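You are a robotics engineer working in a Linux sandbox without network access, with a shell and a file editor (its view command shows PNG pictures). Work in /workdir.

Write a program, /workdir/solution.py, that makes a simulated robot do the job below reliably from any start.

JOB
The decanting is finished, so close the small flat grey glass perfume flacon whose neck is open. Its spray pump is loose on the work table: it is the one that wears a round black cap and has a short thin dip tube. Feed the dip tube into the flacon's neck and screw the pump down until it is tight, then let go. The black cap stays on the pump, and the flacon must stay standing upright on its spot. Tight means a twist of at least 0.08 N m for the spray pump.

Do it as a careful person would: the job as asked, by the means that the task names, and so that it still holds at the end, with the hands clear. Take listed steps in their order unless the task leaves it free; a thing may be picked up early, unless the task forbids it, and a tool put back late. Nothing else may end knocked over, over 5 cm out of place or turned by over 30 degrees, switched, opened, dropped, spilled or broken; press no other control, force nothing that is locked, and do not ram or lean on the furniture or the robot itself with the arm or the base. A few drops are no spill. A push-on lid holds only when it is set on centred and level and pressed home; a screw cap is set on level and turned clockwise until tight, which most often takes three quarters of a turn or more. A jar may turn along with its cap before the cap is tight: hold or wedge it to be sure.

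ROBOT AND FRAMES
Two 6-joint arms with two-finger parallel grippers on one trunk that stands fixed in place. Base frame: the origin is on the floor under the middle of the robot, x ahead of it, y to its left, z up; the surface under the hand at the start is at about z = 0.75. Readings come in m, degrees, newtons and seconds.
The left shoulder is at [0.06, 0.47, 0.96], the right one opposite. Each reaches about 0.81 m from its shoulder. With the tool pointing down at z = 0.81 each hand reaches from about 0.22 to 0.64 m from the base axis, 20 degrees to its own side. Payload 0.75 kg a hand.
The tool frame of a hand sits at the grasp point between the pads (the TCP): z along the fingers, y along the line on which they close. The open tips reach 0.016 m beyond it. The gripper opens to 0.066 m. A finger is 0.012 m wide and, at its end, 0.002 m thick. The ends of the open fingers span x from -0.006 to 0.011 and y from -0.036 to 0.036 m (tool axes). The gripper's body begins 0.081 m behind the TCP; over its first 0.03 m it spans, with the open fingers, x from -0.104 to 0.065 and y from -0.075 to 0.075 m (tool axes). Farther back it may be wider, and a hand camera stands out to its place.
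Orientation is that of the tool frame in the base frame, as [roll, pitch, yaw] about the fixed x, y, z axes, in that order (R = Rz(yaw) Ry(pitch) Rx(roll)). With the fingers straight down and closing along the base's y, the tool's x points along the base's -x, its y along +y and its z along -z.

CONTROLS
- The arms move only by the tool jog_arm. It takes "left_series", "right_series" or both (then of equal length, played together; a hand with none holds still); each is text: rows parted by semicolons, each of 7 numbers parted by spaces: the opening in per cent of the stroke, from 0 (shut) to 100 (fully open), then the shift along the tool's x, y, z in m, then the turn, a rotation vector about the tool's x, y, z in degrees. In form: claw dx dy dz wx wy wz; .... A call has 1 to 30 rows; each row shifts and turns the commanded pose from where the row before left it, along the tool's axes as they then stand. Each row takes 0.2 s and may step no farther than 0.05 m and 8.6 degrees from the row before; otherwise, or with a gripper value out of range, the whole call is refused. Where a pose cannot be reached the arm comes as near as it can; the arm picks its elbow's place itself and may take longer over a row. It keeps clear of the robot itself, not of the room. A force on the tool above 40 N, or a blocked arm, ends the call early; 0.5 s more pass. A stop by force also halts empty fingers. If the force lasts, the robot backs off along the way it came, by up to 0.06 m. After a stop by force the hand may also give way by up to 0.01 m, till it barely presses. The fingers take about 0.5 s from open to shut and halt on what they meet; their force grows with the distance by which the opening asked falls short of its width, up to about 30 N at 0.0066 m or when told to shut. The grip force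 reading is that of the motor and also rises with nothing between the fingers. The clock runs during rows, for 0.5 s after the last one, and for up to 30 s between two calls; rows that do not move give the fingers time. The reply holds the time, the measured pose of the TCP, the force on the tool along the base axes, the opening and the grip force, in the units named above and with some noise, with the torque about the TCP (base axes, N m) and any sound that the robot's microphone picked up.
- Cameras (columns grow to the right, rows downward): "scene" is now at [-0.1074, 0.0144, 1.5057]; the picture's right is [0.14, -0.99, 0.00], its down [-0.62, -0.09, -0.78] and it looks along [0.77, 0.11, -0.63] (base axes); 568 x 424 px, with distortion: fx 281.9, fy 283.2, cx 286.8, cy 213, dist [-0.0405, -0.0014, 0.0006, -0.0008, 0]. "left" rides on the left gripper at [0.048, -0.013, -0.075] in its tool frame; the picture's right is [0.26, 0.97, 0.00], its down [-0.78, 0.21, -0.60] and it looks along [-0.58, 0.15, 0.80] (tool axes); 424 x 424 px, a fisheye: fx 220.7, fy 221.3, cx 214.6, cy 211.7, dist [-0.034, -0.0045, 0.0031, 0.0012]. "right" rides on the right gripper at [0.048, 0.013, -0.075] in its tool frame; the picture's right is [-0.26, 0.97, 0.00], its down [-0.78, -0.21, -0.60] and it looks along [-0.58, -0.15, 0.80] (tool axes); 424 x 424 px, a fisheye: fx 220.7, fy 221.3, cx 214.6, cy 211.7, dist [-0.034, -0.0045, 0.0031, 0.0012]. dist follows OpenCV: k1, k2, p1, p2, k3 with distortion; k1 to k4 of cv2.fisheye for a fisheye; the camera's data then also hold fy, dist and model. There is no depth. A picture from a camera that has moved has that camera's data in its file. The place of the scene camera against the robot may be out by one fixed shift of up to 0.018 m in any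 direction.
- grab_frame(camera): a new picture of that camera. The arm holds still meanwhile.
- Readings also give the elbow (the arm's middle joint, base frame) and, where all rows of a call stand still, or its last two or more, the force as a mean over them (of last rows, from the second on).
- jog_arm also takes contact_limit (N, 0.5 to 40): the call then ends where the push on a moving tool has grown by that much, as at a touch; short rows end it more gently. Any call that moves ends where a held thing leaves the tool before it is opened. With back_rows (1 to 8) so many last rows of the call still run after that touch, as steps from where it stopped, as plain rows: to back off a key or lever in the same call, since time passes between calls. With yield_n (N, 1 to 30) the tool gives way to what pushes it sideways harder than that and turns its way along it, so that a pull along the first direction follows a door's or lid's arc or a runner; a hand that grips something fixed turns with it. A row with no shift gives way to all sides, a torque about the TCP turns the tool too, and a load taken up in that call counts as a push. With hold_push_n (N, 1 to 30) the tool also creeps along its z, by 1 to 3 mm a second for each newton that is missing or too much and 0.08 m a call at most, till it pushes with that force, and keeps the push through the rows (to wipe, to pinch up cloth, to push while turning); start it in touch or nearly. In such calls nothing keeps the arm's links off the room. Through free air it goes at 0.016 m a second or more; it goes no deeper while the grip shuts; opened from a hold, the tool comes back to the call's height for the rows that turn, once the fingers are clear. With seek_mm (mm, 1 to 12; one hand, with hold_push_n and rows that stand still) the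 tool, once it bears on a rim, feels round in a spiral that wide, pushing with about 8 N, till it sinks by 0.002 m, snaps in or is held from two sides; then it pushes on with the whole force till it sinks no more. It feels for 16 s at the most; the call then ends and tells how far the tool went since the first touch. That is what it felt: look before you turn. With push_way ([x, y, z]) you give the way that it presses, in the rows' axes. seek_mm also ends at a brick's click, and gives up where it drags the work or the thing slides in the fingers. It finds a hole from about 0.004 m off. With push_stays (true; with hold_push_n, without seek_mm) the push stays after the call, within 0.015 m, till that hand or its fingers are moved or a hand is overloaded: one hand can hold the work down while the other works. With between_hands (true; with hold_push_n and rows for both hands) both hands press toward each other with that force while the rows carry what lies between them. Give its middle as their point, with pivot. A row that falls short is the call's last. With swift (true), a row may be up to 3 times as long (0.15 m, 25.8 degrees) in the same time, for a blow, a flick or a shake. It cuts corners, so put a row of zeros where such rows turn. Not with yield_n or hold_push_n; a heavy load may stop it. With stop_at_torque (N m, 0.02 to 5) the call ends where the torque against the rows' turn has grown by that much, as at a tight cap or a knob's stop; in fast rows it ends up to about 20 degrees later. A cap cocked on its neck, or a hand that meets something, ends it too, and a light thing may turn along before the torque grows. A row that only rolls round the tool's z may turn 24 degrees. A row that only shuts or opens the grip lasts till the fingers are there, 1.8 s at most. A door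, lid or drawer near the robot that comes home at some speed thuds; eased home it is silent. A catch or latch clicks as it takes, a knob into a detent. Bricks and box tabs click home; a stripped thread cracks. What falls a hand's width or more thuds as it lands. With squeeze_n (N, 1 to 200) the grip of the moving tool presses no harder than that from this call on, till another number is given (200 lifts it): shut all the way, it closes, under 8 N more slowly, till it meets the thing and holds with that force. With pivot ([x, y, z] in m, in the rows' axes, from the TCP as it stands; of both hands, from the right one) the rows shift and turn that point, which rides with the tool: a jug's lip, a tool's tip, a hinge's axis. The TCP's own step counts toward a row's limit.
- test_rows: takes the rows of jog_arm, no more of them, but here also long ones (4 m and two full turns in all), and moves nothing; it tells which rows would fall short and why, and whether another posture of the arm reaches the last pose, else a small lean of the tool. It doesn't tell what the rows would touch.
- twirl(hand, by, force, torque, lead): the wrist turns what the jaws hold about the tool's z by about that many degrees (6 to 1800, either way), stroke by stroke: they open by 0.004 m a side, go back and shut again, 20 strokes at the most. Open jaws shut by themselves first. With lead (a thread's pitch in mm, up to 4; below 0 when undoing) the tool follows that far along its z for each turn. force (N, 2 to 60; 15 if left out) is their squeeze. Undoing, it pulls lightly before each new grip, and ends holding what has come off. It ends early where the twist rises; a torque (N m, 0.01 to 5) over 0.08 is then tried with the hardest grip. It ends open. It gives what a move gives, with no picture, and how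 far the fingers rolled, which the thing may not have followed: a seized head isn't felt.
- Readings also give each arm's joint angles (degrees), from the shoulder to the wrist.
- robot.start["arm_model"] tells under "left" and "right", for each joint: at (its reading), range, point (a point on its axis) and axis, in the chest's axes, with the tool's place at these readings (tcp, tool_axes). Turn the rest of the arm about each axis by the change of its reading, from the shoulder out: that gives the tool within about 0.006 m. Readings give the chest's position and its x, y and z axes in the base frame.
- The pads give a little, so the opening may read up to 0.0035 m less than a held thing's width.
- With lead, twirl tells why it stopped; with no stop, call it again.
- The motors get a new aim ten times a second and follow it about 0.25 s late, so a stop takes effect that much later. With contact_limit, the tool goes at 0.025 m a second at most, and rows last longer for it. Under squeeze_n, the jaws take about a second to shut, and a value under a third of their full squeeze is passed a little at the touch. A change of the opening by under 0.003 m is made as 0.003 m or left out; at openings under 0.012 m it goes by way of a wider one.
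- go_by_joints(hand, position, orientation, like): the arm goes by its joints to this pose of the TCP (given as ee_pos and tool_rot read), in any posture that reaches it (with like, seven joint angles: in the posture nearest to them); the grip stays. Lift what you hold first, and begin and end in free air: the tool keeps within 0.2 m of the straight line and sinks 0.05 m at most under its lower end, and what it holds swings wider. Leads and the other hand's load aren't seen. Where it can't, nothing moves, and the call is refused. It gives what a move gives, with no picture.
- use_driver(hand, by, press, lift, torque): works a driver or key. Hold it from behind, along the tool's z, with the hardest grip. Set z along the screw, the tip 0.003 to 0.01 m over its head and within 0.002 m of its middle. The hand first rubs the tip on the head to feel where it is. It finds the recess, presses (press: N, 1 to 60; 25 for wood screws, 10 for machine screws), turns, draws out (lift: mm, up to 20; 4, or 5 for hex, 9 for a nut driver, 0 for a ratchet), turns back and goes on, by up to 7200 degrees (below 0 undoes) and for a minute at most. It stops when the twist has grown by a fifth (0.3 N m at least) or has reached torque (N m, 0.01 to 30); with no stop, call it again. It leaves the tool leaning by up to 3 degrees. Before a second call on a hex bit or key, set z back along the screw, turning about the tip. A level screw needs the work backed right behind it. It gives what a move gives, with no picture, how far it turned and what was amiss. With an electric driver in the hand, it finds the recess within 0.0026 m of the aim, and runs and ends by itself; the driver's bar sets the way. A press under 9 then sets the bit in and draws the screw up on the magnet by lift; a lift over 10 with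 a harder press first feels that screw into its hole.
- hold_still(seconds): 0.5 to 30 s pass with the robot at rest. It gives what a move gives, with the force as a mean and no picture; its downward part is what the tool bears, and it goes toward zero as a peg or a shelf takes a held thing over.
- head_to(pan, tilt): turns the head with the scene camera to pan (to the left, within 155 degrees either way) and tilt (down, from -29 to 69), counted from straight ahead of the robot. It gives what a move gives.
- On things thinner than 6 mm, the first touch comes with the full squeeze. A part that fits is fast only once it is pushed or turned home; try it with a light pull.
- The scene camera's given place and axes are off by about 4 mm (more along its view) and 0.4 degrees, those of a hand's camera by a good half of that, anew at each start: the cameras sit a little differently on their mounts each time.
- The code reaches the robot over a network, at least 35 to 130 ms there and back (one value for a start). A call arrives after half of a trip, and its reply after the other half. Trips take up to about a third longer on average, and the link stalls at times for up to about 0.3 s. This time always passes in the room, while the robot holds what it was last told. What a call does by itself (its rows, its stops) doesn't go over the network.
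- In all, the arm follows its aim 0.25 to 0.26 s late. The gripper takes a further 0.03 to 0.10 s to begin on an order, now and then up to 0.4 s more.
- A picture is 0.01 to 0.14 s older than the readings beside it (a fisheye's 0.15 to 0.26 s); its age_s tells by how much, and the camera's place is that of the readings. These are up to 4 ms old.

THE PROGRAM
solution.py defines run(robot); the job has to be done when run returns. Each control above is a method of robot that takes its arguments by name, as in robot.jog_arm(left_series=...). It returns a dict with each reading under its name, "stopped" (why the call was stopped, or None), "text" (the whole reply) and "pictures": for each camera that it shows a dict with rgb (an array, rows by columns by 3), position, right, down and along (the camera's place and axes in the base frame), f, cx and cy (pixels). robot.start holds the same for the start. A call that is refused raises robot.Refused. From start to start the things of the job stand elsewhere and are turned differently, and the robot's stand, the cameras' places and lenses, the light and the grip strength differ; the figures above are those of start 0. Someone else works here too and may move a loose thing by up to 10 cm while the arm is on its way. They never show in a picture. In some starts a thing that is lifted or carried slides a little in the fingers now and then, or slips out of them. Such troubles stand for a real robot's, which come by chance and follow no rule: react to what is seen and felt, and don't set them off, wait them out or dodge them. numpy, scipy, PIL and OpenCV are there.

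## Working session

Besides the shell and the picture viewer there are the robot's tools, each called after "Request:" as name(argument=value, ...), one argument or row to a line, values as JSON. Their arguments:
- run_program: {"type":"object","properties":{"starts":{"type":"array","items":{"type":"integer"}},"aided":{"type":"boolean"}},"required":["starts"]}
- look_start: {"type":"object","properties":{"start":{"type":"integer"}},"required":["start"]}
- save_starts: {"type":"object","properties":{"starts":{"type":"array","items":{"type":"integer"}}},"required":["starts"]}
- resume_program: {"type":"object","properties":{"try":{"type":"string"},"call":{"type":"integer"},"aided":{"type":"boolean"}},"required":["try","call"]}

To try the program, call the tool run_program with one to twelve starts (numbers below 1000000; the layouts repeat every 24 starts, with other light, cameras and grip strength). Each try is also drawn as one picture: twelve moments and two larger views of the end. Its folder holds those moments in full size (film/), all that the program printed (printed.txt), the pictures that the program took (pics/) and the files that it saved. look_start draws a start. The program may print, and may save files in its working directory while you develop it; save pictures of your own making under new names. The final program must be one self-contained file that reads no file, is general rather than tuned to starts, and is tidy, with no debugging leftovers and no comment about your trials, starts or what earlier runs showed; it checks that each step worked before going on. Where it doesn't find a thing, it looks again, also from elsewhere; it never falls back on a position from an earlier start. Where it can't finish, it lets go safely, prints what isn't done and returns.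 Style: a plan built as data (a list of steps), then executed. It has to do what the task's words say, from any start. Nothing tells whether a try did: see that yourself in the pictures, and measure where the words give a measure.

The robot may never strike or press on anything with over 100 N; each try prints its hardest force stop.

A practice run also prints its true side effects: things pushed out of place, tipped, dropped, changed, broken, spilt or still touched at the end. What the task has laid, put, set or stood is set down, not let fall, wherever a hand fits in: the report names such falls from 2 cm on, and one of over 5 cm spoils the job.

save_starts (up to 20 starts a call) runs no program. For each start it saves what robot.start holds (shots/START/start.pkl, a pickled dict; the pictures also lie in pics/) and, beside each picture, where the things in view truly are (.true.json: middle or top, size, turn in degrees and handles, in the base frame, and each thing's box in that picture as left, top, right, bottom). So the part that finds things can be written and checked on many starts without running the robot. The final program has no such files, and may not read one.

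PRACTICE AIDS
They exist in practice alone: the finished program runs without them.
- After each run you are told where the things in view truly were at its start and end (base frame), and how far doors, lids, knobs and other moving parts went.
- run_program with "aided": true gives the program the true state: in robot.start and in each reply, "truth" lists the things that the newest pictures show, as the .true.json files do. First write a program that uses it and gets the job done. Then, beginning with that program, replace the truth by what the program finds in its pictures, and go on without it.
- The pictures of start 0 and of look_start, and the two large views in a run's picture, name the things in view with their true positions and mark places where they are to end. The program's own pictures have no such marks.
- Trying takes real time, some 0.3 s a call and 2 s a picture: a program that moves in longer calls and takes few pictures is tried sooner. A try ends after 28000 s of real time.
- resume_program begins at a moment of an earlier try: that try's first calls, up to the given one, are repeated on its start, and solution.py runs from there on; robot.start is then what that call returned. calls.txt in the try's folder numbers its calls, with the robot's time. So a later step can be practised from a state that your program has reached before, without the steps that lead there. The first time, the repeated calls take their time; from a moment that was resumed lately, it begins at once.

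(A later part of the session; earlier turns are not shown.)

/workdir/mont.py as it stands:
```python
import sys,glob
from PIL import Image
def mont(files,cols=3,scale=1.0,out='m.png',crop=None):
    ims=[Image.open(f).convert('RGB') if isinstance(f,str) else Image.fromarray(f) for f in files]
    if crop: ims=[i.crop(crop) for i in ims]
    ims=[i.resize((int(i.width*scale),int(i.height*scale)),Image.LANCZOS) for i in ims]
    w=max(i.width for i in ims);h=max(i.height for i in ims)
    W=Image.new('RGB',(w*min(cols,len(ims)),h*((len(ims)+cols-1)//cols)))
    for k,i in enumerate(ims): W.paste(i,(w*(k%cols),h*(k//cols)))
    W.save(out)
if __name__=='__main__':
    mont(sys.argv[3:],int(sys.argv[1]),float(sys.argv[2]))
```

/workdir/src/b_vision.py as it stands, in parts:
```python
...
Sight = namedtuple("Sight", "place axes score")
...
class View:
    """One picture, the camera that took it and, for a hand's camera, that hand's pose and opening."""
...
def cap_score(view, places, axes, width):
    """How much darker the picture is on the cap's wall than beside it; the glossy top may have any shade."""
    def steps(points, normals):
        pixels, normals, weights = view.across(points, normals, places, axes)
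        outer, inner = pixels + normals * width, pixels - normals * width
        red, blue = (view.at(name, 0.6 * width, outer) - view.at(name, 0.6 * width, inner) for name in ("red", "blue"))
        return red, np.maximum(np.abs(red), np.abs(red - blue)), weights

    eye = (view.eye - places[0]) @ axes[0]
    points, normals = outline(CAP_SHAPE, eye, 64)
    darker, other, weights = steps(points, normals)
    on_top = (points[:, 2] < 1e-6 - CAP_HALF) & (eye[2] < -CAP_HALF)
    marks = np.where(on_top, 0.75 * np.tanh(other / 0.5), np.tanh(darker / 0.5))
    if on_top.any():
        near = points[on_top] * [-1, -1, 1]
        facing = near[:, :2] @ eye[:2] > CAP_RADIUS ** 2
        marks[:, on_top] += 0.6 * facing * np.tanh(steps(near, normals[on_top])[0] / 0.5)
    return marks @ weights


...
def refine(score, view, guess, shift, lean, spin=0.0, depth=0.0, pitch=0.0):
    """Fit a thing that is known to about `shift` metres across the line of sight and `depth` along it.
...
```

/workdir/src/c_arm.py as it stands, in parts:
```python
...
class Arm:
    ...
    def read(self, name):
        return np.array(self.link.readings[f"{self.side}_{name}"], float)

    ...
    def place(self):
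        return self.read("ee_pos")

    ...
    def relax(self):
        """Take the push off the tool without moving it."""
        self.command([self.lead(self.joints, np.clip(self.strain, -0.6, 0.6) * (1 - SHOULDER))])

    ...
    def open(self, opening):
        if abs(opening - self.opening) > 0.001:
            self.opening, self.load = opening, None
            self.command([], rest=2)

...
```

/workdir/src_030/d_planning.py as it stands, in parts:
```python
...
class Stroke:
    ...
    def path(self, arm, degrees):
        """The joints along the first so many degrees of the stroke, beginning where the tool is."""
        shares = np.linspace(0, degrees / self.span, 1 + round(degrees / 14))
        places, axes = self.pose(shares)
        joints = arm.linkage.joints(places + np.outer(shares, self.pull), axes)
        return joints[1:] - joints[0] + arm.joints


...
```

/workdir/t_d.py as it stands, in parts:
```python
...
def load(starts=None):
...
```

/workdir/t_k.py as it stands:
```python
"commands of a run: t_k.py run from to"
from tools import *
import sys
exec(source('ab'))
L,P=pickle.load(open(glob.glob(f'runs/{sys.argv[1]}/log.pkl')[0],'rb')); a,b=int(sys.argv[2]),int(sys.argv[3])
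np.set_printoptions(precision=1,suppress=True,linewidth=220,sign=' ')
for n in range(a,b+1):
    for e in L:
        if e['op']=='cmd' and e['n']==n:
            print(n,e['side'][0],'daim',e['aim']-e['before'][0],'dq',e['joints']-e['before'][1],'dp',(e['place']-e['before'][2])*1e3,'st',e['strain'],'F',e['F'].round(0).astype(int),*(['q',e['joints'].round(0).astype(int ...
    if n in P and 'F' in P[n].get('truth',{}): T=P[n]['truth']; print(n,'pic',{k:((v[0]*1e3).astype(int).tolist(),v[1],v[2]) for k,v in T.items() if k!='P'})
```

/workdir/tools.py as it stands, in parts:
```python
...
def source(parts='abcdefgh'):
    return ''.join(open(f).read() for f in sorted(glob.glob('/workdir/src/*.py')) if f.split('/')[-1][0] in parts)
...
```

```bash
cd /workdir && sed -n 1,150p runs/032_start51/debug.txt | cut -c1-170 | sed 's/  */ /g'
```

```text
raise the hands
== call 0 t 0
look at the neck
== call 0 t 0
find the flacon
== call 0 t 0
 [4 t=7] scene F[439 66 776] y-93 t0
 search flacon 0.62/0.24 [440.7 70.9 802.1] az 105
 [6 t=10] left C[481 58 760] y-164 t90 F[439 66 776] y-93 t0 P[474 82 760] y-164 t90
 search flacon 0.52/0.03 [435.7 68.4 793.1] az 90
find the pump
== call 6 t 10.3
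 search pump 0.57/0.42 [471. 44.6 760.8] az 177
 search pump 1.02/0.60 [476.7 62.5 749.5] az 108
 plan_feed_grip (np.float64(inf), 'left')
take the pump to move it
== call 6 t 10.3
 plan_carry (np.float64(inf), 'left', [-50, 0, -16])
setback: there is no room or reach to take the pump
raise the hands
== call 6 t 10.3
look at the neck
== call 6 t 10.3
find the flacon
== call 6 t 10.3
 [9 t=17] scene F[439 66 776] y-93 t0
 search flacon 0.61/0.21 [439.5 72.2 802.1] az 108
 [11 t=21] left C[481 58 760] y-164 t90 F[439 66 776] y-93 t0 P[474 82 760] y-164 t90
 search flacon 0.54/0.05 [435.3 69.4 792.4] az 89
find the pump
== call 11 t 20.7
 search pump 0.44/0.38 [470.3 48.8 760.9] az -177
 search pump 1.05/0.61 [476.5 63. 749. ] az 108
 plan_feed_grip (np.float64(inf), 'left')
take the pump to move it
== call 11 t 20.7
 plan_carry (np.float64(12.3), 'left', [-15, 0, 16])
 [13 t=29] left C[481 58 760] y-164 t90 F[439 66 776] y-93 t0 P[474 82 760] y-164 t90
 search pump 1.03/0.14 [478.3 59.8 760. ] az 109
 pump 1.03 moved [-0.1 0. -0.2] err [-2.7 1.8 -0.2] ax [-0.33 0.94 0. ] 
 search flacon 0.55/0.01 [433. 68.3 798. ] az 88
 plan_carry (np.float64(10.0), 'left', [-15, 0, 16])
 move left to [480.1 65.2 832.2] miss [-0. -0.5 0.7] F [ 4. -2. 3.] call 15
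 move left to [480.1 65.2 800.2] miss [-0.7 0.1 -0.4] F [ 5. -4. 6.] call 16
 [17 t=34] left C[481 58 760] y-164 t90 F[439 66 776] y-93 t0 P[474 82 760] y-164 t90
 pump 1.23 moved [ 2.5 0.7 -1.1] err [-0.2 2.5 -1.3] ax [-0.33 0.94 0. ] 
 move left to [482.7 65.9 782.1] miss [0.8 0.1 0. ] F [-22. 17. 5.] call 22
 [23 t=39] left C[481 58 760] y-164 t90 F[437 66 776] y-92 t2 P[474 82 760] y-164 t90
 pump 1.29 moved [-1.3 0.7 -2.7] err [-1.5 3.1 -3.9] ax [-0.3 0.95 0. ] 
 move left to [481.5 66.5 775.4] miss [ 1. -0.7 1.9] F [-7. 5. 5.] call 24
 lower True by 2.8 [482.6 65.6 774.5] [-6. 4. 8.] call 33
 relax [482.6 65.6 774.5] [-6. 4. 8.] -> [482.8 65.7 774.2] [14. -9. -1.] strain [ 0.7 -0. 0.5 -0.6 1. 0.6] call 34
 [35 t=50] left C[481 58 760] y-164 t90 F[434 67 777] y-92 t9 P[474 82 760] y-164 t90
 pump 1.19 moved [-0.4 0.2 -0.9] err [-1.9 3.3 -4.9] ax [-0.3 0.95 0. ] 
 shut ('left', 0.0203, array([0.483 , 0.0656, 0.7741]), array([14.6, -8.1, -0.3]))
 [37] stop stopped in row 5 (left hand): the held thing left the tool; the commanded pose is now the measured one None
setback: the left arm was stopped: stopped in row 5 (left hand): the held thing left the tool; the commanded pose is now the measured one
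raise the hands
== call 37 t 52.6
 relax [484. 65. 846.8] [11. -8. 2.] -> [484.2 64.6 847.7] [ 2. 0. -2.] strain [-0.1 -0. 0.6 -0. -0.1 0.1] call 38
 move left to [484.8 64.5 885. ] miss [ 2.1 -0.4 3.8] F [ 16. -12. -4.] call 40
look at the neck
== call 40 t 56.1
find the flacon
== call 40 t 56.1
 [43 t=62] scene C[452 112 760] y-158 t90 F[439 66 776] y-92 t0 P[442 135 760] y-158 t90
 search flacon 0.55/0.26 [436.7 68.6 802. ] az 90
 [46 t=67] left C[452 112 760] y-158 t90 F[439 66 776] y-92 t0 P[442 135 760] y-158 t90
 search flacon 0.55/0.26 [435. 69.6 792.1] az 90
find the pump
== call 46 t 67.1
 search pump 0.74/0.39 [446.8 113.8 761. ] az 112
 search pump 0.91/0.56 [444.6 115.6 752.4] az 115
 plan_feed_grip (np.float64(inf), 'left')
take the pump to move it
== call 46 t 67.1
 plan_carry (np.float64(4.5), 'left', [-20, 180, 0])
 [48 t=72] left C[452 112 760] y-158 t90 F[439 66 776] y-92 t0 P[442 135 760] y-158 t90
 search pump 1.12/0.67 [451.6 112.3 749.5] az 114
 pump 1.12 moved [ 0.1 -0.2 -0.6] err [ -0.2 0.1 -11.1] ax [-0.4 0.91 0. ] 
 search flacon 0.63/0.07 [442.5 66.5 796.4] az 91
 plan_carry (np.float64(4.5), 'left', [-15, 180, 0])
 move left to [450.8 114.2 818.2] miss [-0.1 0. 3.8] F [-14. 10. 3.] call 50
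 move left to [450.8 114.2 786.2] miss [ 5.8 -4.9 22.1] F [-4. 2. 27.] call 55
 [56 t=81] left C[452 112 760] y-158 t90 F[443 61 776] y-92 t0 P[442 135 760] y-158 t90
 pump 1.13 moved [3. 0.3 1.7] err [ 2.8 0.4 -9.4] ax [-0.4 0.91 0. ] 
 [57] stop stopped in row 5 (left hand): the force on the tool passed its limit at 40 N (the readings are from after the stop); the commanded pose is now the measured on
setback: the left arm was stopped: stopped in row 5 (left hand): the force on the tool passed its limit at 40 N (the readings are from after the stop); the commanded pose
raise the hands
== call 57 t 82.5
 move left to [463.3 104. 885. ] miss [ -3. 3.2 -16.7] F [ -0. 1. -11.] call 58
look at the neck
== call 58 t 84.1
find the flacon
== call 58 t 84.1
 [61 t=88] scene C[452 112 760] y-158 t90 F[449 56 776] y-93 t0 P[442 135 760] y-158 t90
 search flacon 0.57/0.22 [447.6 59.6 802. ] az 86
 [64 t=93] left C[452 112 760] y-158 t90 F[449 56 776] y-93 t0 P[442 135 760] y-158 t90
 search flacon 0.60/0.05 [446.7 59.7 792.6] az 89
find the pump
== call 64 t 93.2
 search pump 0.74/0.39 [444.9 115. 761. ] az 111
 search pump 0.89/0.62 [444.6 115.7 753.9] az 114
 plan_feed_grip (np.float64(inf), 'left')
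take the pump to move it
== call 64 t 93.2
 plan_carry (np.float64(0.6), 'left', [-10, 180, 0])
 [66 t=96] left C[452 112 760] y-158 t90 F[449 56 776] y-93 t0 P[442 135 760] y-158 t90
 search pump 1.13/0.67 [451. 114.5 749. ] az 114
 pump 1.13 moved [ 0.1 -0.1 -0.5] err [ -0.9 2.4 -11.5] ax [-0.41 0.91 0. ] 
 search flacon 0.66/0.10 [453.1 58.8 795.4] az 89
 plan_carry (np.float64(0.6), 'left', [-10, 180, 0])
 move left to [450.9 114.9 817.6] miss [ -4. 2.2 -11.7] F [-15. 12. 4.] call 68
 move left to [450.9 114.9 785.6] miss [ 0.1 -0.5 1.1] F [ 16. -13. -7.] call 73
 [74 t=105] left C[452 112 760] y-158 t90 F[449 56 776] y-93 t0 P[442 135 760] y-158 t90
 pump 1.24 moved [3.1 0.4 1.8] err [ 2.2 2.8 -9.6] ax [-0.41 0.91 0. ] 
 move left to [454. 115.3 770.4] miss [ 0.4 -0.1 -0.8] F [-12. 11. 3.] call 78
 [79 t=109] left C[452 112 760] y-158 t90 F[449 56 776] y-93 t0 P[442 135 760] y-158 t90
 pump 1.17 moved [1.1 0.1 1. ] err [ 3.4 2.9 -8.7] ax [-0.42 0.91 0. ] 
 move left to [455.1 115.5 767.4] miss [-0.3 -0.5 1.4] F [ 14. -12. -0.] call 80
 lower True by -0.1 [455.1 114.6 768.9] [-14. 13. 18.] call 83
 relax [455.1 114.6 768.9] [-14. 13. 18.] -> [455. 114.2 768.9] [-6. 5. 3.] strain [ 0.5 -0. -0.5 -0.8 -0.6 2.6] call 84
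 [85 t=114] left C[452 112 760] y-158 t90 F[449 56 776] y-93 t0 P[442 135 760] y-158 t90
 pump 1.15 moved [ 0.6 -0. 0. ] err [ 3.9 2.9 -8.6] ax [-0.42 0.91 0. ] 
 shut ('left', 0.0202, array([0.4554, 0.1143, 0.769 ]), array([-3.9, 4.2, 1.2]))
 move left to [455.4 114.3 844. ] miss [-0.4 1.5 -7. ] F [-1. 2. -9.] call 87
 [88 t=117] left C[452 114 830] y-159 t91 F[449 56 776] y-93 t0 P[443 137 830] y-159 t91
 pump 1.10 moved [1.3 0.1 0.5] err [ 4.1 2.3 -10. ] ax [-0.42 0.91 0.01] 
 pump 1.15 moved [1.2 0. 0.5] err [ 4. 2.3 -10. ] ax [-0.41 0.91 -0.03] 
lay the pump within reach
== call 88 t 117.1
 [90 t=122] left C[425 148 842] y98 t94 F[449 56 776] y-93 t0 P[449 153 844] y98 t94
 pump 1.19 moved [ 0.1 0.2 -0.1] err [-3.9 1.8 -7.7] ax [0.97 0.26 0. ] 
 pump 1.20 moved [ 0.1 0.2 -0.1] err [-3.8 1.8 -7.8] ax [ 0.97 0.25 -0.03] 
 move left to [419.7 151. 790.1] miss [ 0.5 0.7 -1.6] F [ 4. -2. 6.] call 91
 lower True by 18.8 [421.6 150.8 769.7] [-2. 2. 9.] call 99
 relax [421.6 150.8 769.7] [-2. 2. 9.] -> [421.5 150.7 769.6] [ 5. -4. 0.] strain [0. 0. 0.5 1.2 0.9 0.6] call 100
 move left to [421.4 150.4 844.5] miss [-0.8 2.7 -3.7] F [ -2. 1. -10.] call 103
 [104 t=137] left C[425 147 760] y102 t90 F[449 56 776] y-93 t0 P[450 152 760] y102 t90
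 search pump 1.32/0.20 [418.5 149.3 753.1] az 15
 pump 1.32 moved [-0. -0. -0.2] err [-6.5 2.3 -7. ] ax [0.97 0.25 0. ] 
 plan_feed_grip (np.float64(0.0), 'left')
take the pump to feed it
== call 104 t 137.0
 plan_feed_grip (np.float64(0.0), 'left')
 [107 t=142] left C[425 147 760] y102 t90 F[449 56 776] y-93 t0 P[450 152 760] y102 t90
 search pump 1.34/0.33 [431. 162.7 748.2] az 16
 pump 1.34 moved [ 0.2 -0. -1. ] err [ 6.2 15.7 -12.8] ax [0.96 0.28 0. ] 
 search flacon 0.08/0.03 [581.3 59.6 800.4] az 94
 plan_feed_grip (np.float64(0.0), 'left')
```

```bash
cd /workdir && export OMP_NUM_THREADS=1 && cat t_last.py && python t_last.py 032_start51:46,48,56,66,74,35 && python t_k.py 032_start51 48 58 | cut -c1-220
```

```text
from tools import *
import sys
ims=[]
for a in sys.argv[1:]:
    run,k=a.split(':'); L,P=pickle.load(open(glob.glob(f'runs/{run}/log.pkl')[0],'rb'))
    ns=[int(x) for x in k.split(',')] if not k.startswith('-') else sorted(P)[int(k):]
    for n in ns: ims.append(label(P[n]['rgb'].copy(),'%s %d %s'%(run,n,P[n].get('cam'))))
mont(ims,3 if len(ims)<7 else 4,1.1 if len(ims)<7 else 0.9)
48 pic {'F': ([439, 66, 776], -92.0, 0), 'C': ([452, 112, 760], -158.0, 90)}
49 l daim [ 0.  0.  0.  0.  0.  0.] dq [-0.1 -0.1  0.1  0.2 -0.  -0.3] dp [ 0.1  0.2  0.3] st [-0.9 -0.6  0.4  1.1 -0.3 -0. ] F [ 12 -12  -4]
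50 l daim [-0.3  6.1 -2.2  1.2 -2.1 -2.2] dq [-0.3  3.8 -1.6  1.  -1.8 -1.8] dp [  7.   -3.7 -23.8] st [-1.2  1.4 -1.1  2.  -2.  -2.1] F [-14  10   3]
51 l daim [-0.   3.8  1.3  1.6 -4.1 -1.9] dq [-0.1  1.6  0.6  1.6 -4.  -2. ] dp [  4.8  -3.6 -13.3] st [-1.   3.2  0.7  2.2 -2.3 -1.3] F [-8  7 23]
52 l daim [ 0.3  0.3  0.1 -0.6 -0.3 -0. ] dq [ 0.1  0.1  0.1 -0.4 -0.8  0.2] dp [ 1.5 -1.1 -0.1] st [ 0.3  3.   1.   0.9  0.5 -2.4] F [-4  4 25]
53 l daim [-0.2  0.3  0.2  0.3  0.3 -0. ] dq [-0.   0.  -0.   0.2 -0.  -0.1] dp [-0.1 -0.3 -0.1] st [-1.1  3.   1.4  1.3  2.1 -2. ] F [-9  8 24]
54 l daim [-0.1  0.4  0.2  0.2  0.3 -0.1] dq [-0.1 -0.   0.1  0.3 -0.   0.1] dp [ 0.   0.1 -0.1] st [-1.1  3.   1.7  0.6  3.8 -3.1] F [-2  2 24]
55 l daim [-0.   0.3  0.1 -0.4  0.3 -0.2] dq [-0.   0.  -0.   0.1  0.2  0.1] dp [-0.3  0.  -0.1] st [-1.   2.9  2.2 -2.   4.6 -4.6] F [-4  2 27]
56 pic {'F': ([443, 61, 776], -92.0, 0), 'C': ([452, 112, 760], -158.0, 90)}
57 l daim [ 0.1 -3.6 -2.   1.2 -1.8  0.1] dq [-0.1  0.7 -1.   0.8 -1.1 -1.1] dp [ 6.7 -5.3  0.4] st [ 0.  -1.1 -0.2  0.   1.2  1.4] F [ 0  0  2]
58 l daim [-0.  -7.3 -3.7 -3.6 10.4  4.3] dq [-0.  -5.8 -3.2 -3.8 10.7  4.5] dp [-3.   3.2 59.6] st [-0.1 -2.4 -1.5  1.  -0.4  0.6] F [  0   1 -11]
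```

View /workdir/m.png

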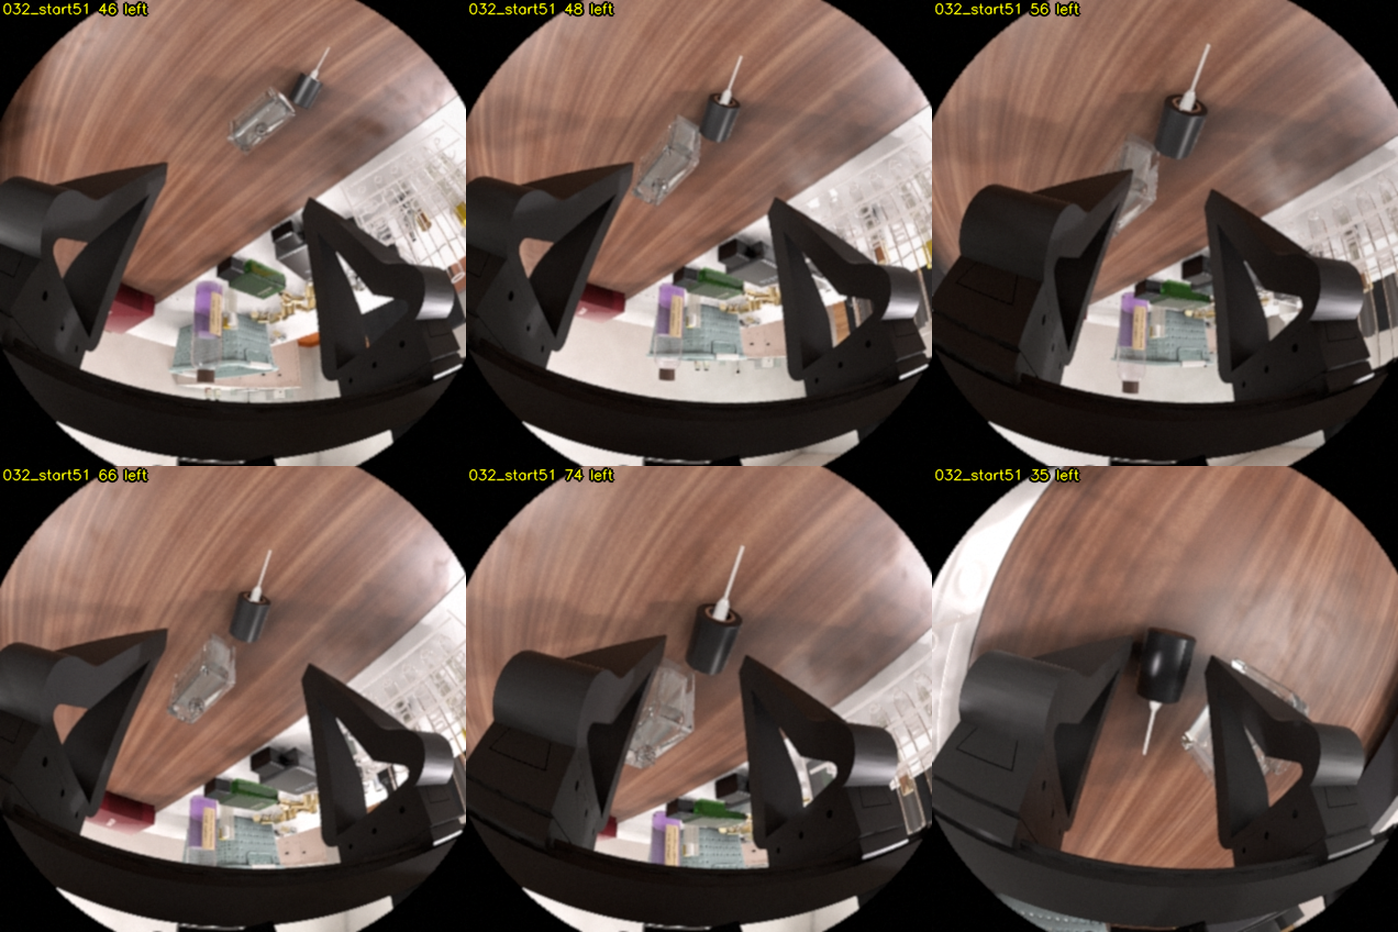

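```bash
cd /workdir && export OMP_NUM_THREADS=1 && sed -n 150,200p runs/032_start51/debug.txt | cut -c1-170 | sed 's/  */ /g'; cat > t_gd.py <<'E'
"grip depth at each pick"
from tools import *
import sys,re
exec(source('ab'))
for d in sorted(glob.glob('runs/03[02]*')+glob.glob('runs/028*')):
    try: L,P=pickle.load(open(d+'/log.pkl','rb'))
    except: continue
    t=open(d+'/debug.txt').read()
    for m in re.finditer(r'lower (\w+) by (\S+) \[.*?\] (\[.*?\]) call \d+\n.*relax.*\n +\[(\d+) t=.*\n.*pump ([\d.]+).*err (\[.*?\]).*\n +shut \(.(\w+)., ([\d.]+)',t):
        n=int(m[4]); e=[e for e in L if e['op']=='refine' and e['n']==n][-1]; pl,ax,_=P[n]['hand']; s=Sight(*e['out'])
        tips=np.array([[x,y,0.016] for x in(-0.006,0.011) for y in (-0.019,0.019)])@ax.T+pl
        print(d[5:],n,m[1],m[2],m[3],'load',((s.place-pl)@ax*1000).round(1),'tip over table seen %.1f read %.1f'%((tips[:,2].min()-s.place[2]+0.011)*1e3,(tips[:,2].min()-0.75)*1e3),'w',m[8],'tool z',ax[:,2].round(2))
E
python t_gd.py | sed 's/  */ /g'; python t_last.py 032_start51:79,85,88 032_start50:-1
```

```text
 plan_feed_grip (np.float64(0.0), 'left')
 move left to [425.3 161. 814.3] miss [ 0.6 -0.1 -0.2] F [ 2. -5. 6.] call 109
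 move left to [425.3 161. 782.3] miss [ 0.8 1.3 -1.1] F [-7. 8. 5.] call 110
 [111 t=147] left C[425 147 760] y102 t90 F[449 56 776] y-93 t0 P[450 152 760] y102 t90
 pump 1.25 moved [3. 0.2 2.2] err [ 9.2 15.9 -10.6] ax [0.96 0.29 0. ] 
 move left to [428.3 161.1 767.5] miss [-0.2 -0.5 -0.4] F [-7. 12. 5.] call 114
 [115 t=150] left C[425 147 760] y102 t90 F[449 56 776] y-93 t0 P[450 152 760] y102 t90
 pump 1.12 moved [ 2.5 -0.7 -3.2] err [ 11.6 15.2 -13.7] ax [0.96 0.29 0. ] 
 move left to [430.8 160.4 760.3] miss [ 1.4 -2.5 3.9] F [-11. 10. 10.] call 116
 lower True by 0.4 [432.7 157.4 763.8] [-13. 11. 16.] call 118
 relax [432.7 157.4 763.8] [-13. 11. 16.] -> [432.7 157.4 763.8] [-6. 6. 2.] strain [-0.7 -0. -0.5 -0.5 -1. 1.1] call 119
 [120 t=154] left C[425 147 760] y102 t90 F[449 56 776] y-93 t0 P[450 152 760] y102 t90
 pump 1.04 moved [ 0.5 -0.2 -3.1] err [ 12.2 14.9 -16.8] ax [0.95 0.3 0. ] 
 shut ('left', 0.0202, array([0.433 , 0.1572, 0.7639]), array([-3.5, 4.6, 0.1]))
 move left to [433. 157.2 838.9] miss [-0.2 1.5 -3.8] F [ 2. -1. -10.] call 122
 [123 t=157] left C[427 145 837] y95 t91 F[449 56 776] y-93 t0 P[451 149 838] y95 t91
 pump 0.04 moved [-1.3 2. -0.3] err [ 9.8 17.2 -22.8] ax [0.95 0.32 0.01] 
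 pump 0.85 moved [-3.2 -3.7 -0.1] err [ 7.8 11.6 -22.6] ax [0.96 0.29 0.06] 
hold the pump over the neck
== call 123 t 156.9
 plan_feed (np.int64(350), array([ 0.462, -0.023, 0.823]), array([ 0. , 0.87, -0.5 ]), array([-0. , 0.5 , 0.87]))
 [127 t=171] right C[367 53 872] y-27 t5 F[449 56 776] y-93 t0 P[370 54 847] y-27 t5
 seek flacon 0.78 moved [ 1.4 -3.8 2.7] err [ 5.6 -0.9 2.7] ax [-0. -0.01 1. ]
 flacon 1.12 moved [ 0.3 -0.1 -0.3] err [ 5.9 -1. 2.4] ax [ 0. -0.02 1. ] yaw -3
 [128 t=171] left C[367 53 872] y-27 t5 F[449 56 776] y-93 t0 P[370 54 848] y-27 t5
 seek flacon 0.44 moved [14. 17.4 -2.4] err [18.2 20.2 -2.4] ax [-0.01 0.02 1. ]
 flacon 0.86 moved [ 4. -0.3 -2.7] err [22.2 19.9 -5.1] ax [0.01 0.02 1. ] yaw 4
 move left to [450.3 77. 862.1] miss [-0.1 -0.8 -0.1] F [-9. 13. 5.] call 130
 [131 t=174] left C[436 59 862] y-27 t5 F[449 56 776] y-93 t0 P[438 60 837] y-27 t5
 flacon 0.65 moved [-0. -4. 2.2] err [22.2 15.9 -2.8] ax [0.01 0.04 1. ] yaw 4
 flacon 0.94 moved [ 0.1 -0.3 0. ] err [22.3 15.5 -2.8] ax [0.01 0.03 1. ] yaw 4
 [132 t=174] right C[436 59 862] y-27 t5 F[449 56 776] y-93 t0 P[438 60 837] y-27 t5
 seek pump 0.94 moved [-16.5 12.9 -11.4] err [ 2.3 12.4 -6.4] ax [ 0.09 0.02 -1. ]
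aim the tube at the mouth
== call 132 t 174.5
 [133 t=174] left C[436 59 862] y-27 t5 F[449 56 776] y-93 t0 P[438 60 837] y-27 t5
 flacon 0.95 moved [ 0.3 -0.2 -0. ] err [22.5 15.4 -2.8] ax [0.01 0.03 1. ] yaw 4
 pump 0.36 moved [-0.1 -2.7 -0.7] err [35. 13.4 -0.9] ax [-0. -0.05 -1. ] 
 pump 0.35 moved [-0.1 -2.4 -1.1] err [35. 13.7 -1.3] ax [-0. -0.07 -1. ] 
 [134 t=174] right C[436 59 862] y-27 t5 F[449 56 776] y-93 t0 P[438 60 837] y-27 t5
 flacon 1.04 moved [-0.1 -0. -0. ] err [ 5.8 -1.1 2.4] ax [ 0.01 -0.02 1. ] yaw -3
 flacon 1.05 moved [-0.1 -0.1 -0.1] err [ 5.8 -1.1 2.3] ax [ 0.01 -0.02 1. ] yaw -3
 pump 0.90 moved [-0.1 0.1 -0.8] err [ 2.2 12.5 -7.2] ax [ 0.11 0.02 -0.99] 
 sight_mouth way [ 12.1 0.6 -63. ] tube [ 0.11 -0.017 -0.994] TRUE [ 13. -3. -60.] [ 0.08 0.04 -1. ] t5 ERR [-0.9 3.6 -3. ]
 move left to [462.5 76.8 857.7] miss [-0.3 -0.1 -0.4] F [-10. 12. 5.] call 135
 [136 t=177] left C[449 60 859] y-27 t4 F[449 56 776] y-93 t0 P[448 61 834] y-27 t4
 flacon 1.12 moved [-2.7 -0.7 -1.7] err [19.8 14.7 -4.6] ax [0.01 0.02 1. ] yaw 4
 pump 0.23 moved [-0.1 -0.4 -1.2] err [33.8 15.2 -5.3] ax [-0.11 0.05 -0.99] 
 pump 0.31 moved [-0.1 2.4 -1.6] err [33.8 18. -5.8] ax [-0.12 -0.24 -0.96] 
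 [137 t=177] right C[449 60 859] y-27 t4 F[449 56 776] y-93 t0 P[448 61 834] y-27 t4
 flacon 1.11 moved [ 0.1 -0. -0. ] err [ 5.9 -1.1 2.3] ax [ 0.01 -0.02 1. ] yaw -3
028_start24 26 True 0.1 [-13. -13. 10.] load [-1. 0.6 22.6] tip over table seen 11.4 read 0.5 w 0.0205 tool z [ 0.26 0.18 -0.95]
028_start24 71 True 4.0 [ 2. 4. 11.] load [-0.7 -0. 11.4] tip over table seen 4.2 read -2.8 w 0.0201 tool z [ 0.38 -0.43 -0.82]
028_start24 99 True 3.8 [-1. 0. 12.] load [ 0.1 3.3 15.6] tip over table seen 7.1 read -3.0 w 0.0201 tool z [ 0.45 -0.35 -0.82]
028_start30 29 True 5.2 [-21. 18. 6.] load [ 0.9 0.5 11.7] tip over table seen 4.0 read 0.9 w 0.0202 tool z [-0.05 -0.13 -0.99]
028_start30 72 True 9.8 [ 5. -10. 6.] load [ 1.7 -2.2 6.1] tip over table seen -1.6 read -4.8 w 0.0202 tool z [ 0.56 0.16 -0.81]
028_start47 31 True 5.6 [ 7. -8. 13.] load [ 3.1 -0.2 10.6] tip over table seen 4.7 read 1.3 w 0.0201 tool z [ 0.08 -0.04 -1. ]
028_start47 72 True 4.3 [-16. 10. 9.] load [3.6 0.9 6.8] tip over table seen -2.1 read 5.9 w 0.0207 tool z [-0.15 -0.56 -0.82]
030_start48 40 True 10.0 [11. 5. 16.] load [-1.1 -2. 13.1] tip over table seen 1.7 read 0.3 w 0.0206 tool z [ 0.27 0.18 -0.95]
030_start48 79 False 13.0 [-14. -8. 5.] load [ 0.3 -1.7 9.6] tip over table seen 2.1 read 6.4 w 0.0202 tool z [-0.4 0.41 -0.82]
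030_start48 167 False 15.8 [-6. -4. 6.] load [ 1.6 -2. 8.7] tip over table seen 0.6 read 4.5 w 0.0202 tool z [-0.4 0.41 -0.82]
030_start48 241 True 10.2 [-13. -14. 12.] load [ 3.6 -0.1 9.7] tip over table seen 0.3 read -2.5 w 0.0202 tool z [ 0.49 -0.29 -0.82]
030_start49 34 True 5.6 [ 4. -5. 8.] load [ 3. -0.4 6.9] tip over table seen -0.7 read 2.3 w 0.02 tool z [ 0.32 -0.13 -0.94]
030_start49 80 True 8.4 [ 8. -12. 6.] load [ 1.9 -1.2 6.5] tip over table seen -1.4 read -3.5 w 0.0202 tool z [ 0.51 0.27 -0.82]
030_start50 29 True -0.1 [-15. 16. 4.] load [-3.6 -0.7 16. ] tip over table seen 10.3 read 0.5 w 0.0202 tool z [ 0.24 -0.13 -0.96]
030_start50 76 True 8.6 [2. 6. 5.] load [4.6 1. 3.3] tip over table seen -5.7 read 3.9 w 0.0202 tool z [ 0. 0.57 -0.82]
030_start51 33 True 1.4 [-23. 21. 10.] load [-1.3 -0.7 20.1] tip over table seen 8.7 read 2.9 w 0.0204 tool z [-0.18 -0.32 -0.93]
030_start51 68 True 1.8 [-10. 6. 10.] load [ 0.7 -1.3 10.4] tip over table seen 2.2 read -1.0 w 0.0203 tool z [ 0.56 -0.13 -0.82]
030_start52 25 True 5.6 [ 6. -4. 9.] load [-0.6 0.4 10. ] tip over table seen 3.8 read 3.4 w 0.02 tool z [ 0.24 -0.1 -0.97]
030_start52 67 True 8.1 [-10. 11. 13.] load [-1.1 -1.4 10. ] tip over table seen 3.0 read -2.8 w 0.0202 tool z [ 0.51 0.27 -0.82]
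030_start53 34 True 5.9 [ 7. -13. 9.] load [ 3.3 2.2 13.5] tip over table seen 4.1 read 2.4 w 0.0207 tool z [ 0.58 -0.3 -0.76]
030_start53 74 True 0.0 [-12. 19. 13.] load [-3.9 -2.7 18.4] tip over table seen 11.6 read -8.4 w 0.0204 tool z [ 0.31 0.48 -0.82]
030_start54 30 True 4.5 [ 8. -6. 18.] load [-2.6 -0.5 12.6] tip over table seen 5.0 read 0.4 w 0.0203 tool z [-0.05 -0.13 -0.99]
030_start54 75 True 5.7 [-5. 8. 11.] load [-0.8 1.1 15.9] tip over table seen 8.0 read -4.9 w 0.0203 tool z [ 0.54 0.17 -0.83]
030_start54 205 True 5.5 [ 2. -6. 11.] load [ 1. -0.9 13.6] tip over table seen 4.9 read -5.3 w 0.0203 tool z [ 0.41 0.41 -0.82]
030_start55 32 True 4.3 [ 20. -21. 5.] load [ 2.1 -0.4 10.3] tip over table seen 1.5 read -2.5 w 0.0202 tool z [ 0.46 -0.19 -0.87]
030_start55 84 True 7.6 [-8. -8. 6.] load [-3.3 -0.8 15.2] tip over table seen 8.7 read 7.4 w 0.0202 tool z [ 0.06 0.57 -0.82]
030_start55 474 True 10.1 [2. 5. 8.] load [-2.1 2.9 11.5] tip over table seen 5.0 read -1.0 w 0.0205 tool z [ 0.56 0.16 -0.81]
030_start55 701 True 5.7 [12. 20. 6.] load [-0.9 -0.9 15.1] tip over table seen 7.2 read -1.1 w 0.0202 tool z [ 0.56 0.14 -0.82]
030_start55 810 True 7.2 [ 4. 8. 11.] load [-1.1 -0.6 7.8] tip over table seen 1.5 read -1.7 w 0.0202 tool z [ 0.56 0.14 -0.82]
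032_start50 32 True 0.1 [ 12. -14. 11.] load [-3.9 -1.7 15.8] tip over table seen 10.2 read 0.2 w 0.0202 tool z [ 0.24 -0.13 -0.96]
032_start50 78 True 11.4 [-2. -3. 8.] load [-3.5 -0.3 11.6] tip over table seen 5.9 read 3.9 w 0.0202 tool z [-0. 0.58 -0.81]
032_start51 35 True 2.8 [-6. 4. 8.] load [-2.2 -0.6 19.8] tip over table seen 8.5 read 2.6 w 0.0203 tool z [-0.18 -0.33 -0.93]
032_start51 85 True -0.1 [-14. 13. 18.] load [ 3.4 1.1 17.2] tip over table seen 10.8 read 1.2 w 0.0202 tool z [ 0.07 -0.16 -0.98]
032_start51 120 True 0.4 [-13. 11. 16.] load [-7.4 -3.2 20. ] tip over table seen 14.9 read -2.9 w 0.0202 tool z [ 0.56 0.16 -0.82]
032_start51 259 True 0.0 [-10. 6. 22.] load [-7. -1.6 20.8] tip over table seen 15.3 read -2.1 w 0.02 tool z [ 0.57 0.13 -0.81]
032_start53 33 True 5.8 [-1. -2. 10.] load [ 2.9 0.2 12.9] tip over table seen 3.4 read 2.3 w 0.02 tool z [ 0.58 -0.29 -0.76]
032_start53 69 True -0.2 [-10. 15. 11.] load [-3.3 -0.3 18.4] tip over table seen 11.3 read -8.6 w 0.0204 tool z [ 0.3 0.49 -0.82]
032_start55 46 True 8.6 [ 9. -10. 9.] load [ 4.1 2. 10.2] tip over table seen 2.5 read -1.9 w 0.0198 tool z [ 0.47 -0.19 -0.86]
032_start55 101 True 10.9 [ -9. -13. 13.] load [-5.9 -3.6 11.8] tip over table seen 7.4 read 7.4 w 0.0198 tool z [ 0.07 0.58 -0.81]
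```

View /workdir/m.png

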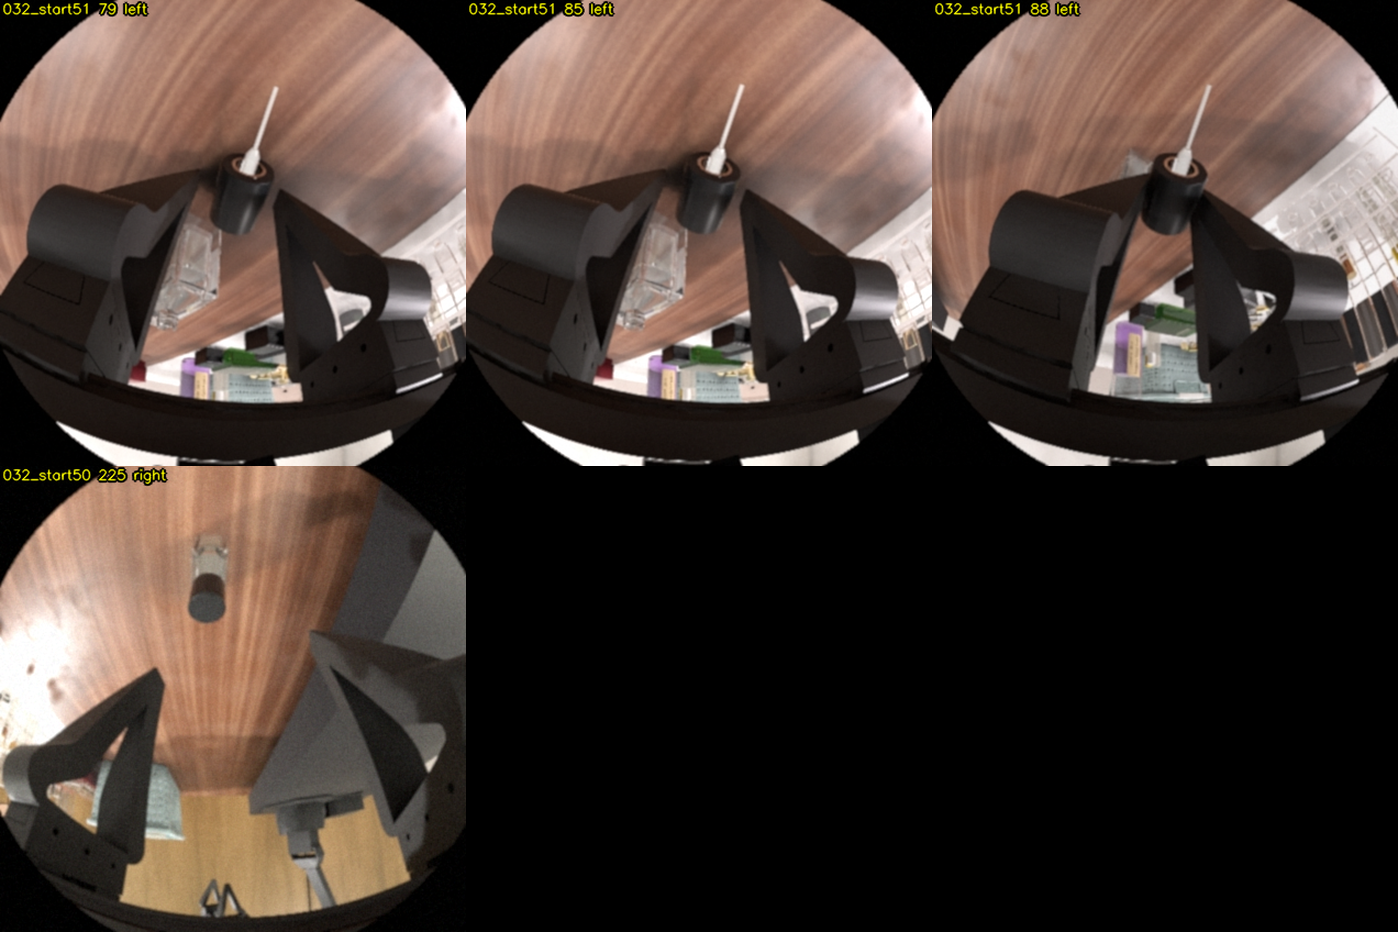

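```bash
cd /workdir && export OMP_NUM_THREADS=1 && cat tools.py && cat t_fits.py && python t_fits.py 032_start51:85,115,120,123,259 032_start53:69 032_start50:32,78
```

```text
import json,pickle,glob,numpy as np,cv2
from PIL import Image
from mont import mont
np.set_printoptions(precision=4,suppress=True,linewidth=170)
def source(parts='abcdefgh'):
    return ''.join(open(f).read() for f in sorted(glob.glob('/workdir/src/*.py')) if f.split('/')[-1][0] in parts)
def pic(path):
    path=path.replace('.png',''); d=json.load(open(path+'.json')); d['rgb']=np.array(Image.open(path+'.png').convert('RGB')); return d
def shot_truth(i):
    seen={}
    for c in ['scene','left','right']:
        for t in json.load(open(f'/workdir/shots/{i}/pics/000_{c}.true.json'))['things']: seen[t['name']]=t
    return seen
def drawn(ns,view,sight,kind,half=0.05,n=240,layer=None,gamma=1.0):
    "rectified crop round a sighting with the model's outline"
    unit,UP,outline=ns['unit'],ns['UP'],ns['outline']; shape=ns['BODY_SHAPE'] if kind=='flacon' else ns['CAP_SHAPE']
    place,axes=sight[0],sight[1]; P=place+axes@(shape.mean(0)+(0.016*UP if kind=='pump' else 0.008*UP))
    a=unit(P-view.eye); r=unit(np.cross(a,UP)); d=np.cross(a,r); g=np.linspace(-half,half,n)
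    G=P+g[None,:,None]*r+g[:,None,None]*d; uv=view.project(G).astype(np.float32)
    if layer: im=np.repeat(np.clip(60+view.greyness(0.8,uv)*190,0,255).astype(np.uint8)[...,None],3,-1)
    else: im=(255*(cv2.remap(view.picture['rgb'],uv[...,0],uv[...,1],cv2.INTER_CUBIC)/255.)**gamma).astype(np.uint8)
    hid=~view.shows(G); im[hid&((np.indices(hid.shape).sum(0)%6)==0)]=(0,90,200)
    extra=ns['ring'](0.00525,0,12) if kind=='flacon' else np.outer([0.014,0.022,0.035,0.047],UP)
    for Q,col in [(outline(shape,(view.eye-place)@axes,40)[0],(0,255,0)),(extra,(255,0,0))]:
        D=place+Q@axes.T-view.eye; D=D/(D@a)[:,None]*np.linalg.norm(P-view.eye)
        for x,y in zip(D@r,D@d): cv2.circle(im,(int((x+half)/2/half*(n-1)*16),int((y+half)/2/half*(n-1)*16)),14,col,-1,cv2.LINE_AA,4)
    return np.ascontiguousarray(im)
def label(im,t):
    cv2.putText(im,t,(2,12),cv2.FONT_HERSHEY_SIMPLEX,0.42,(0,0,0),3,cv2.LINE_AA); cv2.putText(im,t,(2,12),cv2.FONT_HERSHEY_SIMPLEX,0.42,(255,255,0),1,cv2.LINE_AA); return im
"overlay logged fits: t_fits.py run:n1,n2 ... [half]"
from tools import *
import sys
exec(source('ab'))
ims=[]; half=0.05; N=250
for a in sys.argv[1:]:
    if ':' not in a: half=float(a); continue
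    run,k=a.split(':'); L,P=pickle.load(open(glob.glob(f'runs/{run}/log.pkl')[0],'rb'))
    for n in map(int,k.split(',')):
        v=View(P[n],P[n].get('hand')); E={}
        for e in L:
            if e.get('n')==n and e['op'] not in('mouth','cmd'): E[e['kind']]=Sight(*e['out'])
        ref=E.get('flacon') or list(E.values())[0]
        Pc=ref.place-0.005*UP; al=unit(Pc-v.eye); r=unit(np.cross(al,UP)); d=np.cross(al,r); gg=np.linspace(-half,half,N)
        im=cv2.remap(v.picture['rgb'],np.float32(v.project(Pc+gg[None,:,None]*r+gg[:,None,None]*d)),None,cv2.INTER_CUBIC)
        im=np.uint8(255*(im/255.)**0.6)
        for kind,s in E.items():
            shape=BODY_SHAPE if kind=='flacon' else CAP_SHAPE
            Qs=[(outline(shape,(v.eye-s.place)@s.axes,36)[0],(0,255,0) if kind=='flacon' else (0,200,255))]
            if kind=='flacon': Qs.append((ring(0.00525,0,10),(255,0,0)))
            if kind=='pump': Qs.append((np.outer([0.022,0.035,0.047],UP),(0,0,255)))
            for Q,col in Qs:
                D=s.place+Q@s.axes.T-v.eye; D=D/(D@al)[:,None]*length(Pc-v.eye)
                for x,y in zip(D@r,D@d): cv2.circle(im,(int((x+half)/2/half*(N-1)*16),int((y+half)/2/half*(N-1)*16)),13,col,-1,cv2.LINE_AA,4)
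        ims.append(label(im,'%s %d '%(run[-2:],n)+' '.join('%s%.2f'%(k[0],s.score) for k,s in E.items())))
mont(ims,min(6,len(ims)) if len(ims)!=8 else 4,1)
```

View /workdir/m.png

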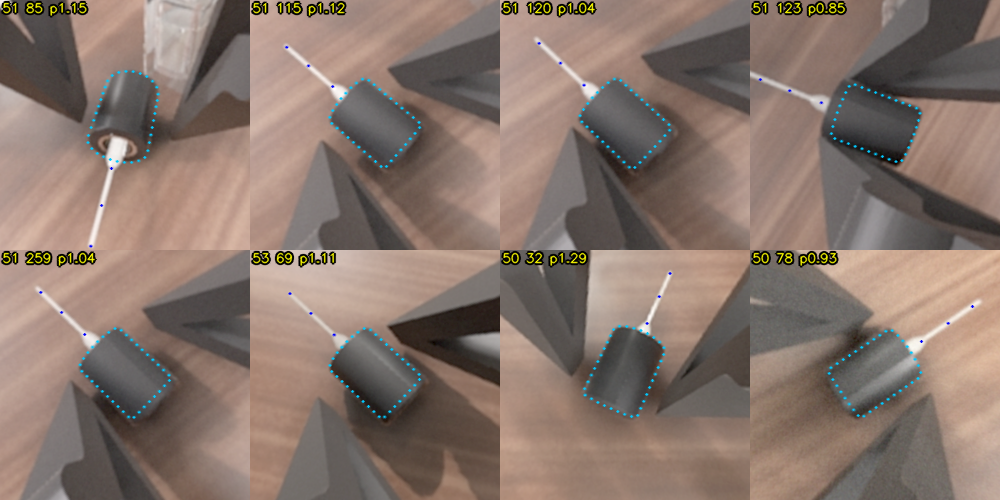

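```bash
cd /workdir && export OMP_NUM_THREADS=1 && cat > t_gd2.py <<'E'
"depth of the lying pump against the table contact, for score variants"
from tools import *
import sys,re,os
src=source('ab')
if not os.path.exists('grips.pkl'):
    G=[]
    for d in sorted(glob.glob('runs/03[02]*')+glob.glob('runs/028*')):
        try: L,P=pickle.load(open(d+'/log.pkl','rb'))
        except: continue
        t=open(d+'/debug.txt').read()
        for m in re.finditer(r'lower (\w+) by (\S+) \[.*?\] (\[.*?\]) call \d+\n.*relax.*\n +\[(\d+) t=.*\n.*pump ([\d.]+).*err (\[.*?\]).*\n +shut \(.(\w+)., ([\d.]+)',t):
            n=int(m[4]); e=[e for e in L if e['op']=='refine' and e['n']==n][-1]
            nxt=min([k for k in P if k>n],default=None)
            if m[1]=='True': G.append((d[5:],n,P[n],e['out'],P[nxt] if nxt and nxt<n+5 else None))
    pickle.dump(G,open('grips.pkl','wb'))
G=pickle.load(open('grips.pkl','rb'))
V={'base':[],
 'chroma1':[("return red, np.maximum","return red + 1.0 * (red - blue), np.maximum")],
 'chroma2':[("return red, np.maximum","return red + 2.5 * (red - blue), np.maximum")],
 'max':[("return red, np.maximum","return np.maximum(red, 3 * (red - blue)), np.maximum")],
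 'soft':[("return red, np.maximum","return np.maximum(red, 3 * (red - blue)), np.maximum"),("np.tanh(darker / 0.5))","np.tanh(darker / 0.9))")],
}
for name in sys.argv[1:] or V:
    s=src
    for a,b in V[name]: assert a in s; s=s.replace(a,b)
    exec(s); E=[];S=[]
    for d,n,p,out,_ in G:
        v=View(p,p['hand']); pl,ax,_=p['hand']; g=Sight(*out)
        tips=np.array([[x,y,0.016] for x in(-0.006,0.011) for y in (-0.019,0.019)])@ax.T+pl; z=tips[:,2].min()+0.011
        g=g._replace(place=v.eye+(g.place-v.eye)*(z-v.eye[2])/(g.place[2]-v.eye[2]))
        r=refine(pump_score,v,g,0.002,0,spin=3,depth=0.012); E.append((r.place[2]-z)*1e3); S.append(r.score)
    E=np.array(E); print(name,'mean %.1f sd %.1f score %.2f'%(E.mean(),E.std(),np.mean(S)),E.round().astype(int))
E
python t_gd2.py
```

```text
base mean -4.3 sd 5.6 score 1.15 [-11  -4  -2  -4   2  -5   2  -2  -1   1   1 -10   6  -9  -2  -4  -3  -4 -11  -5  -8  -5  -1   5  -5  -8  -7 -10   6  -8 -11 -16 -15  -3 -11  -2   6]
chroma1 mean -5.0 sd 4.3 score 1.25 [ -8  -5  -7  -4   0  -5  -2  -2   0   0   1 -10   4  -9 -16  -3  -2  -4 -10  -5  -6  -5  -2  -8  -4  -6  -4 -10   5  -9 -11  -9  -9  -3 -10  -2  -7]
chroma2 mean -4.3 sd 3.7 score 1.37 [ -8  -5  -6  -4   0  -5  -3  -3   1   0   0 -10   3  -9  -8  -3   0  -3  -8  -5  -3  -4  -2   1  -4  -4  -4 -10   2 -12 -11  -8  -8  -3  -8  -3  -5]
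max mean -4.0 sd 3.1 score 1.40 [ -7  -6  -5  -3  -1  -5  -2  -2   1   0  -1  -9   1  -8  -8  -2  -1  -3  -8  -4  -3  -4  -1  -2  -4  -4  -4  -8   1  -8 -11  -8  -7  -3  -8  -2  -3]
soft mean -3.9 sd 3.4 score 1.18 [ -7  -6  -5  -2  -1  -5  -2   3   1   0  -1  -9   2  -8  -7  -2  -1  -3  -8  -4  -4  -4  -2  -2  -4  -4  -4  -9   2  -7 -10  -8  -7  -3  -8  -2  -3]
```

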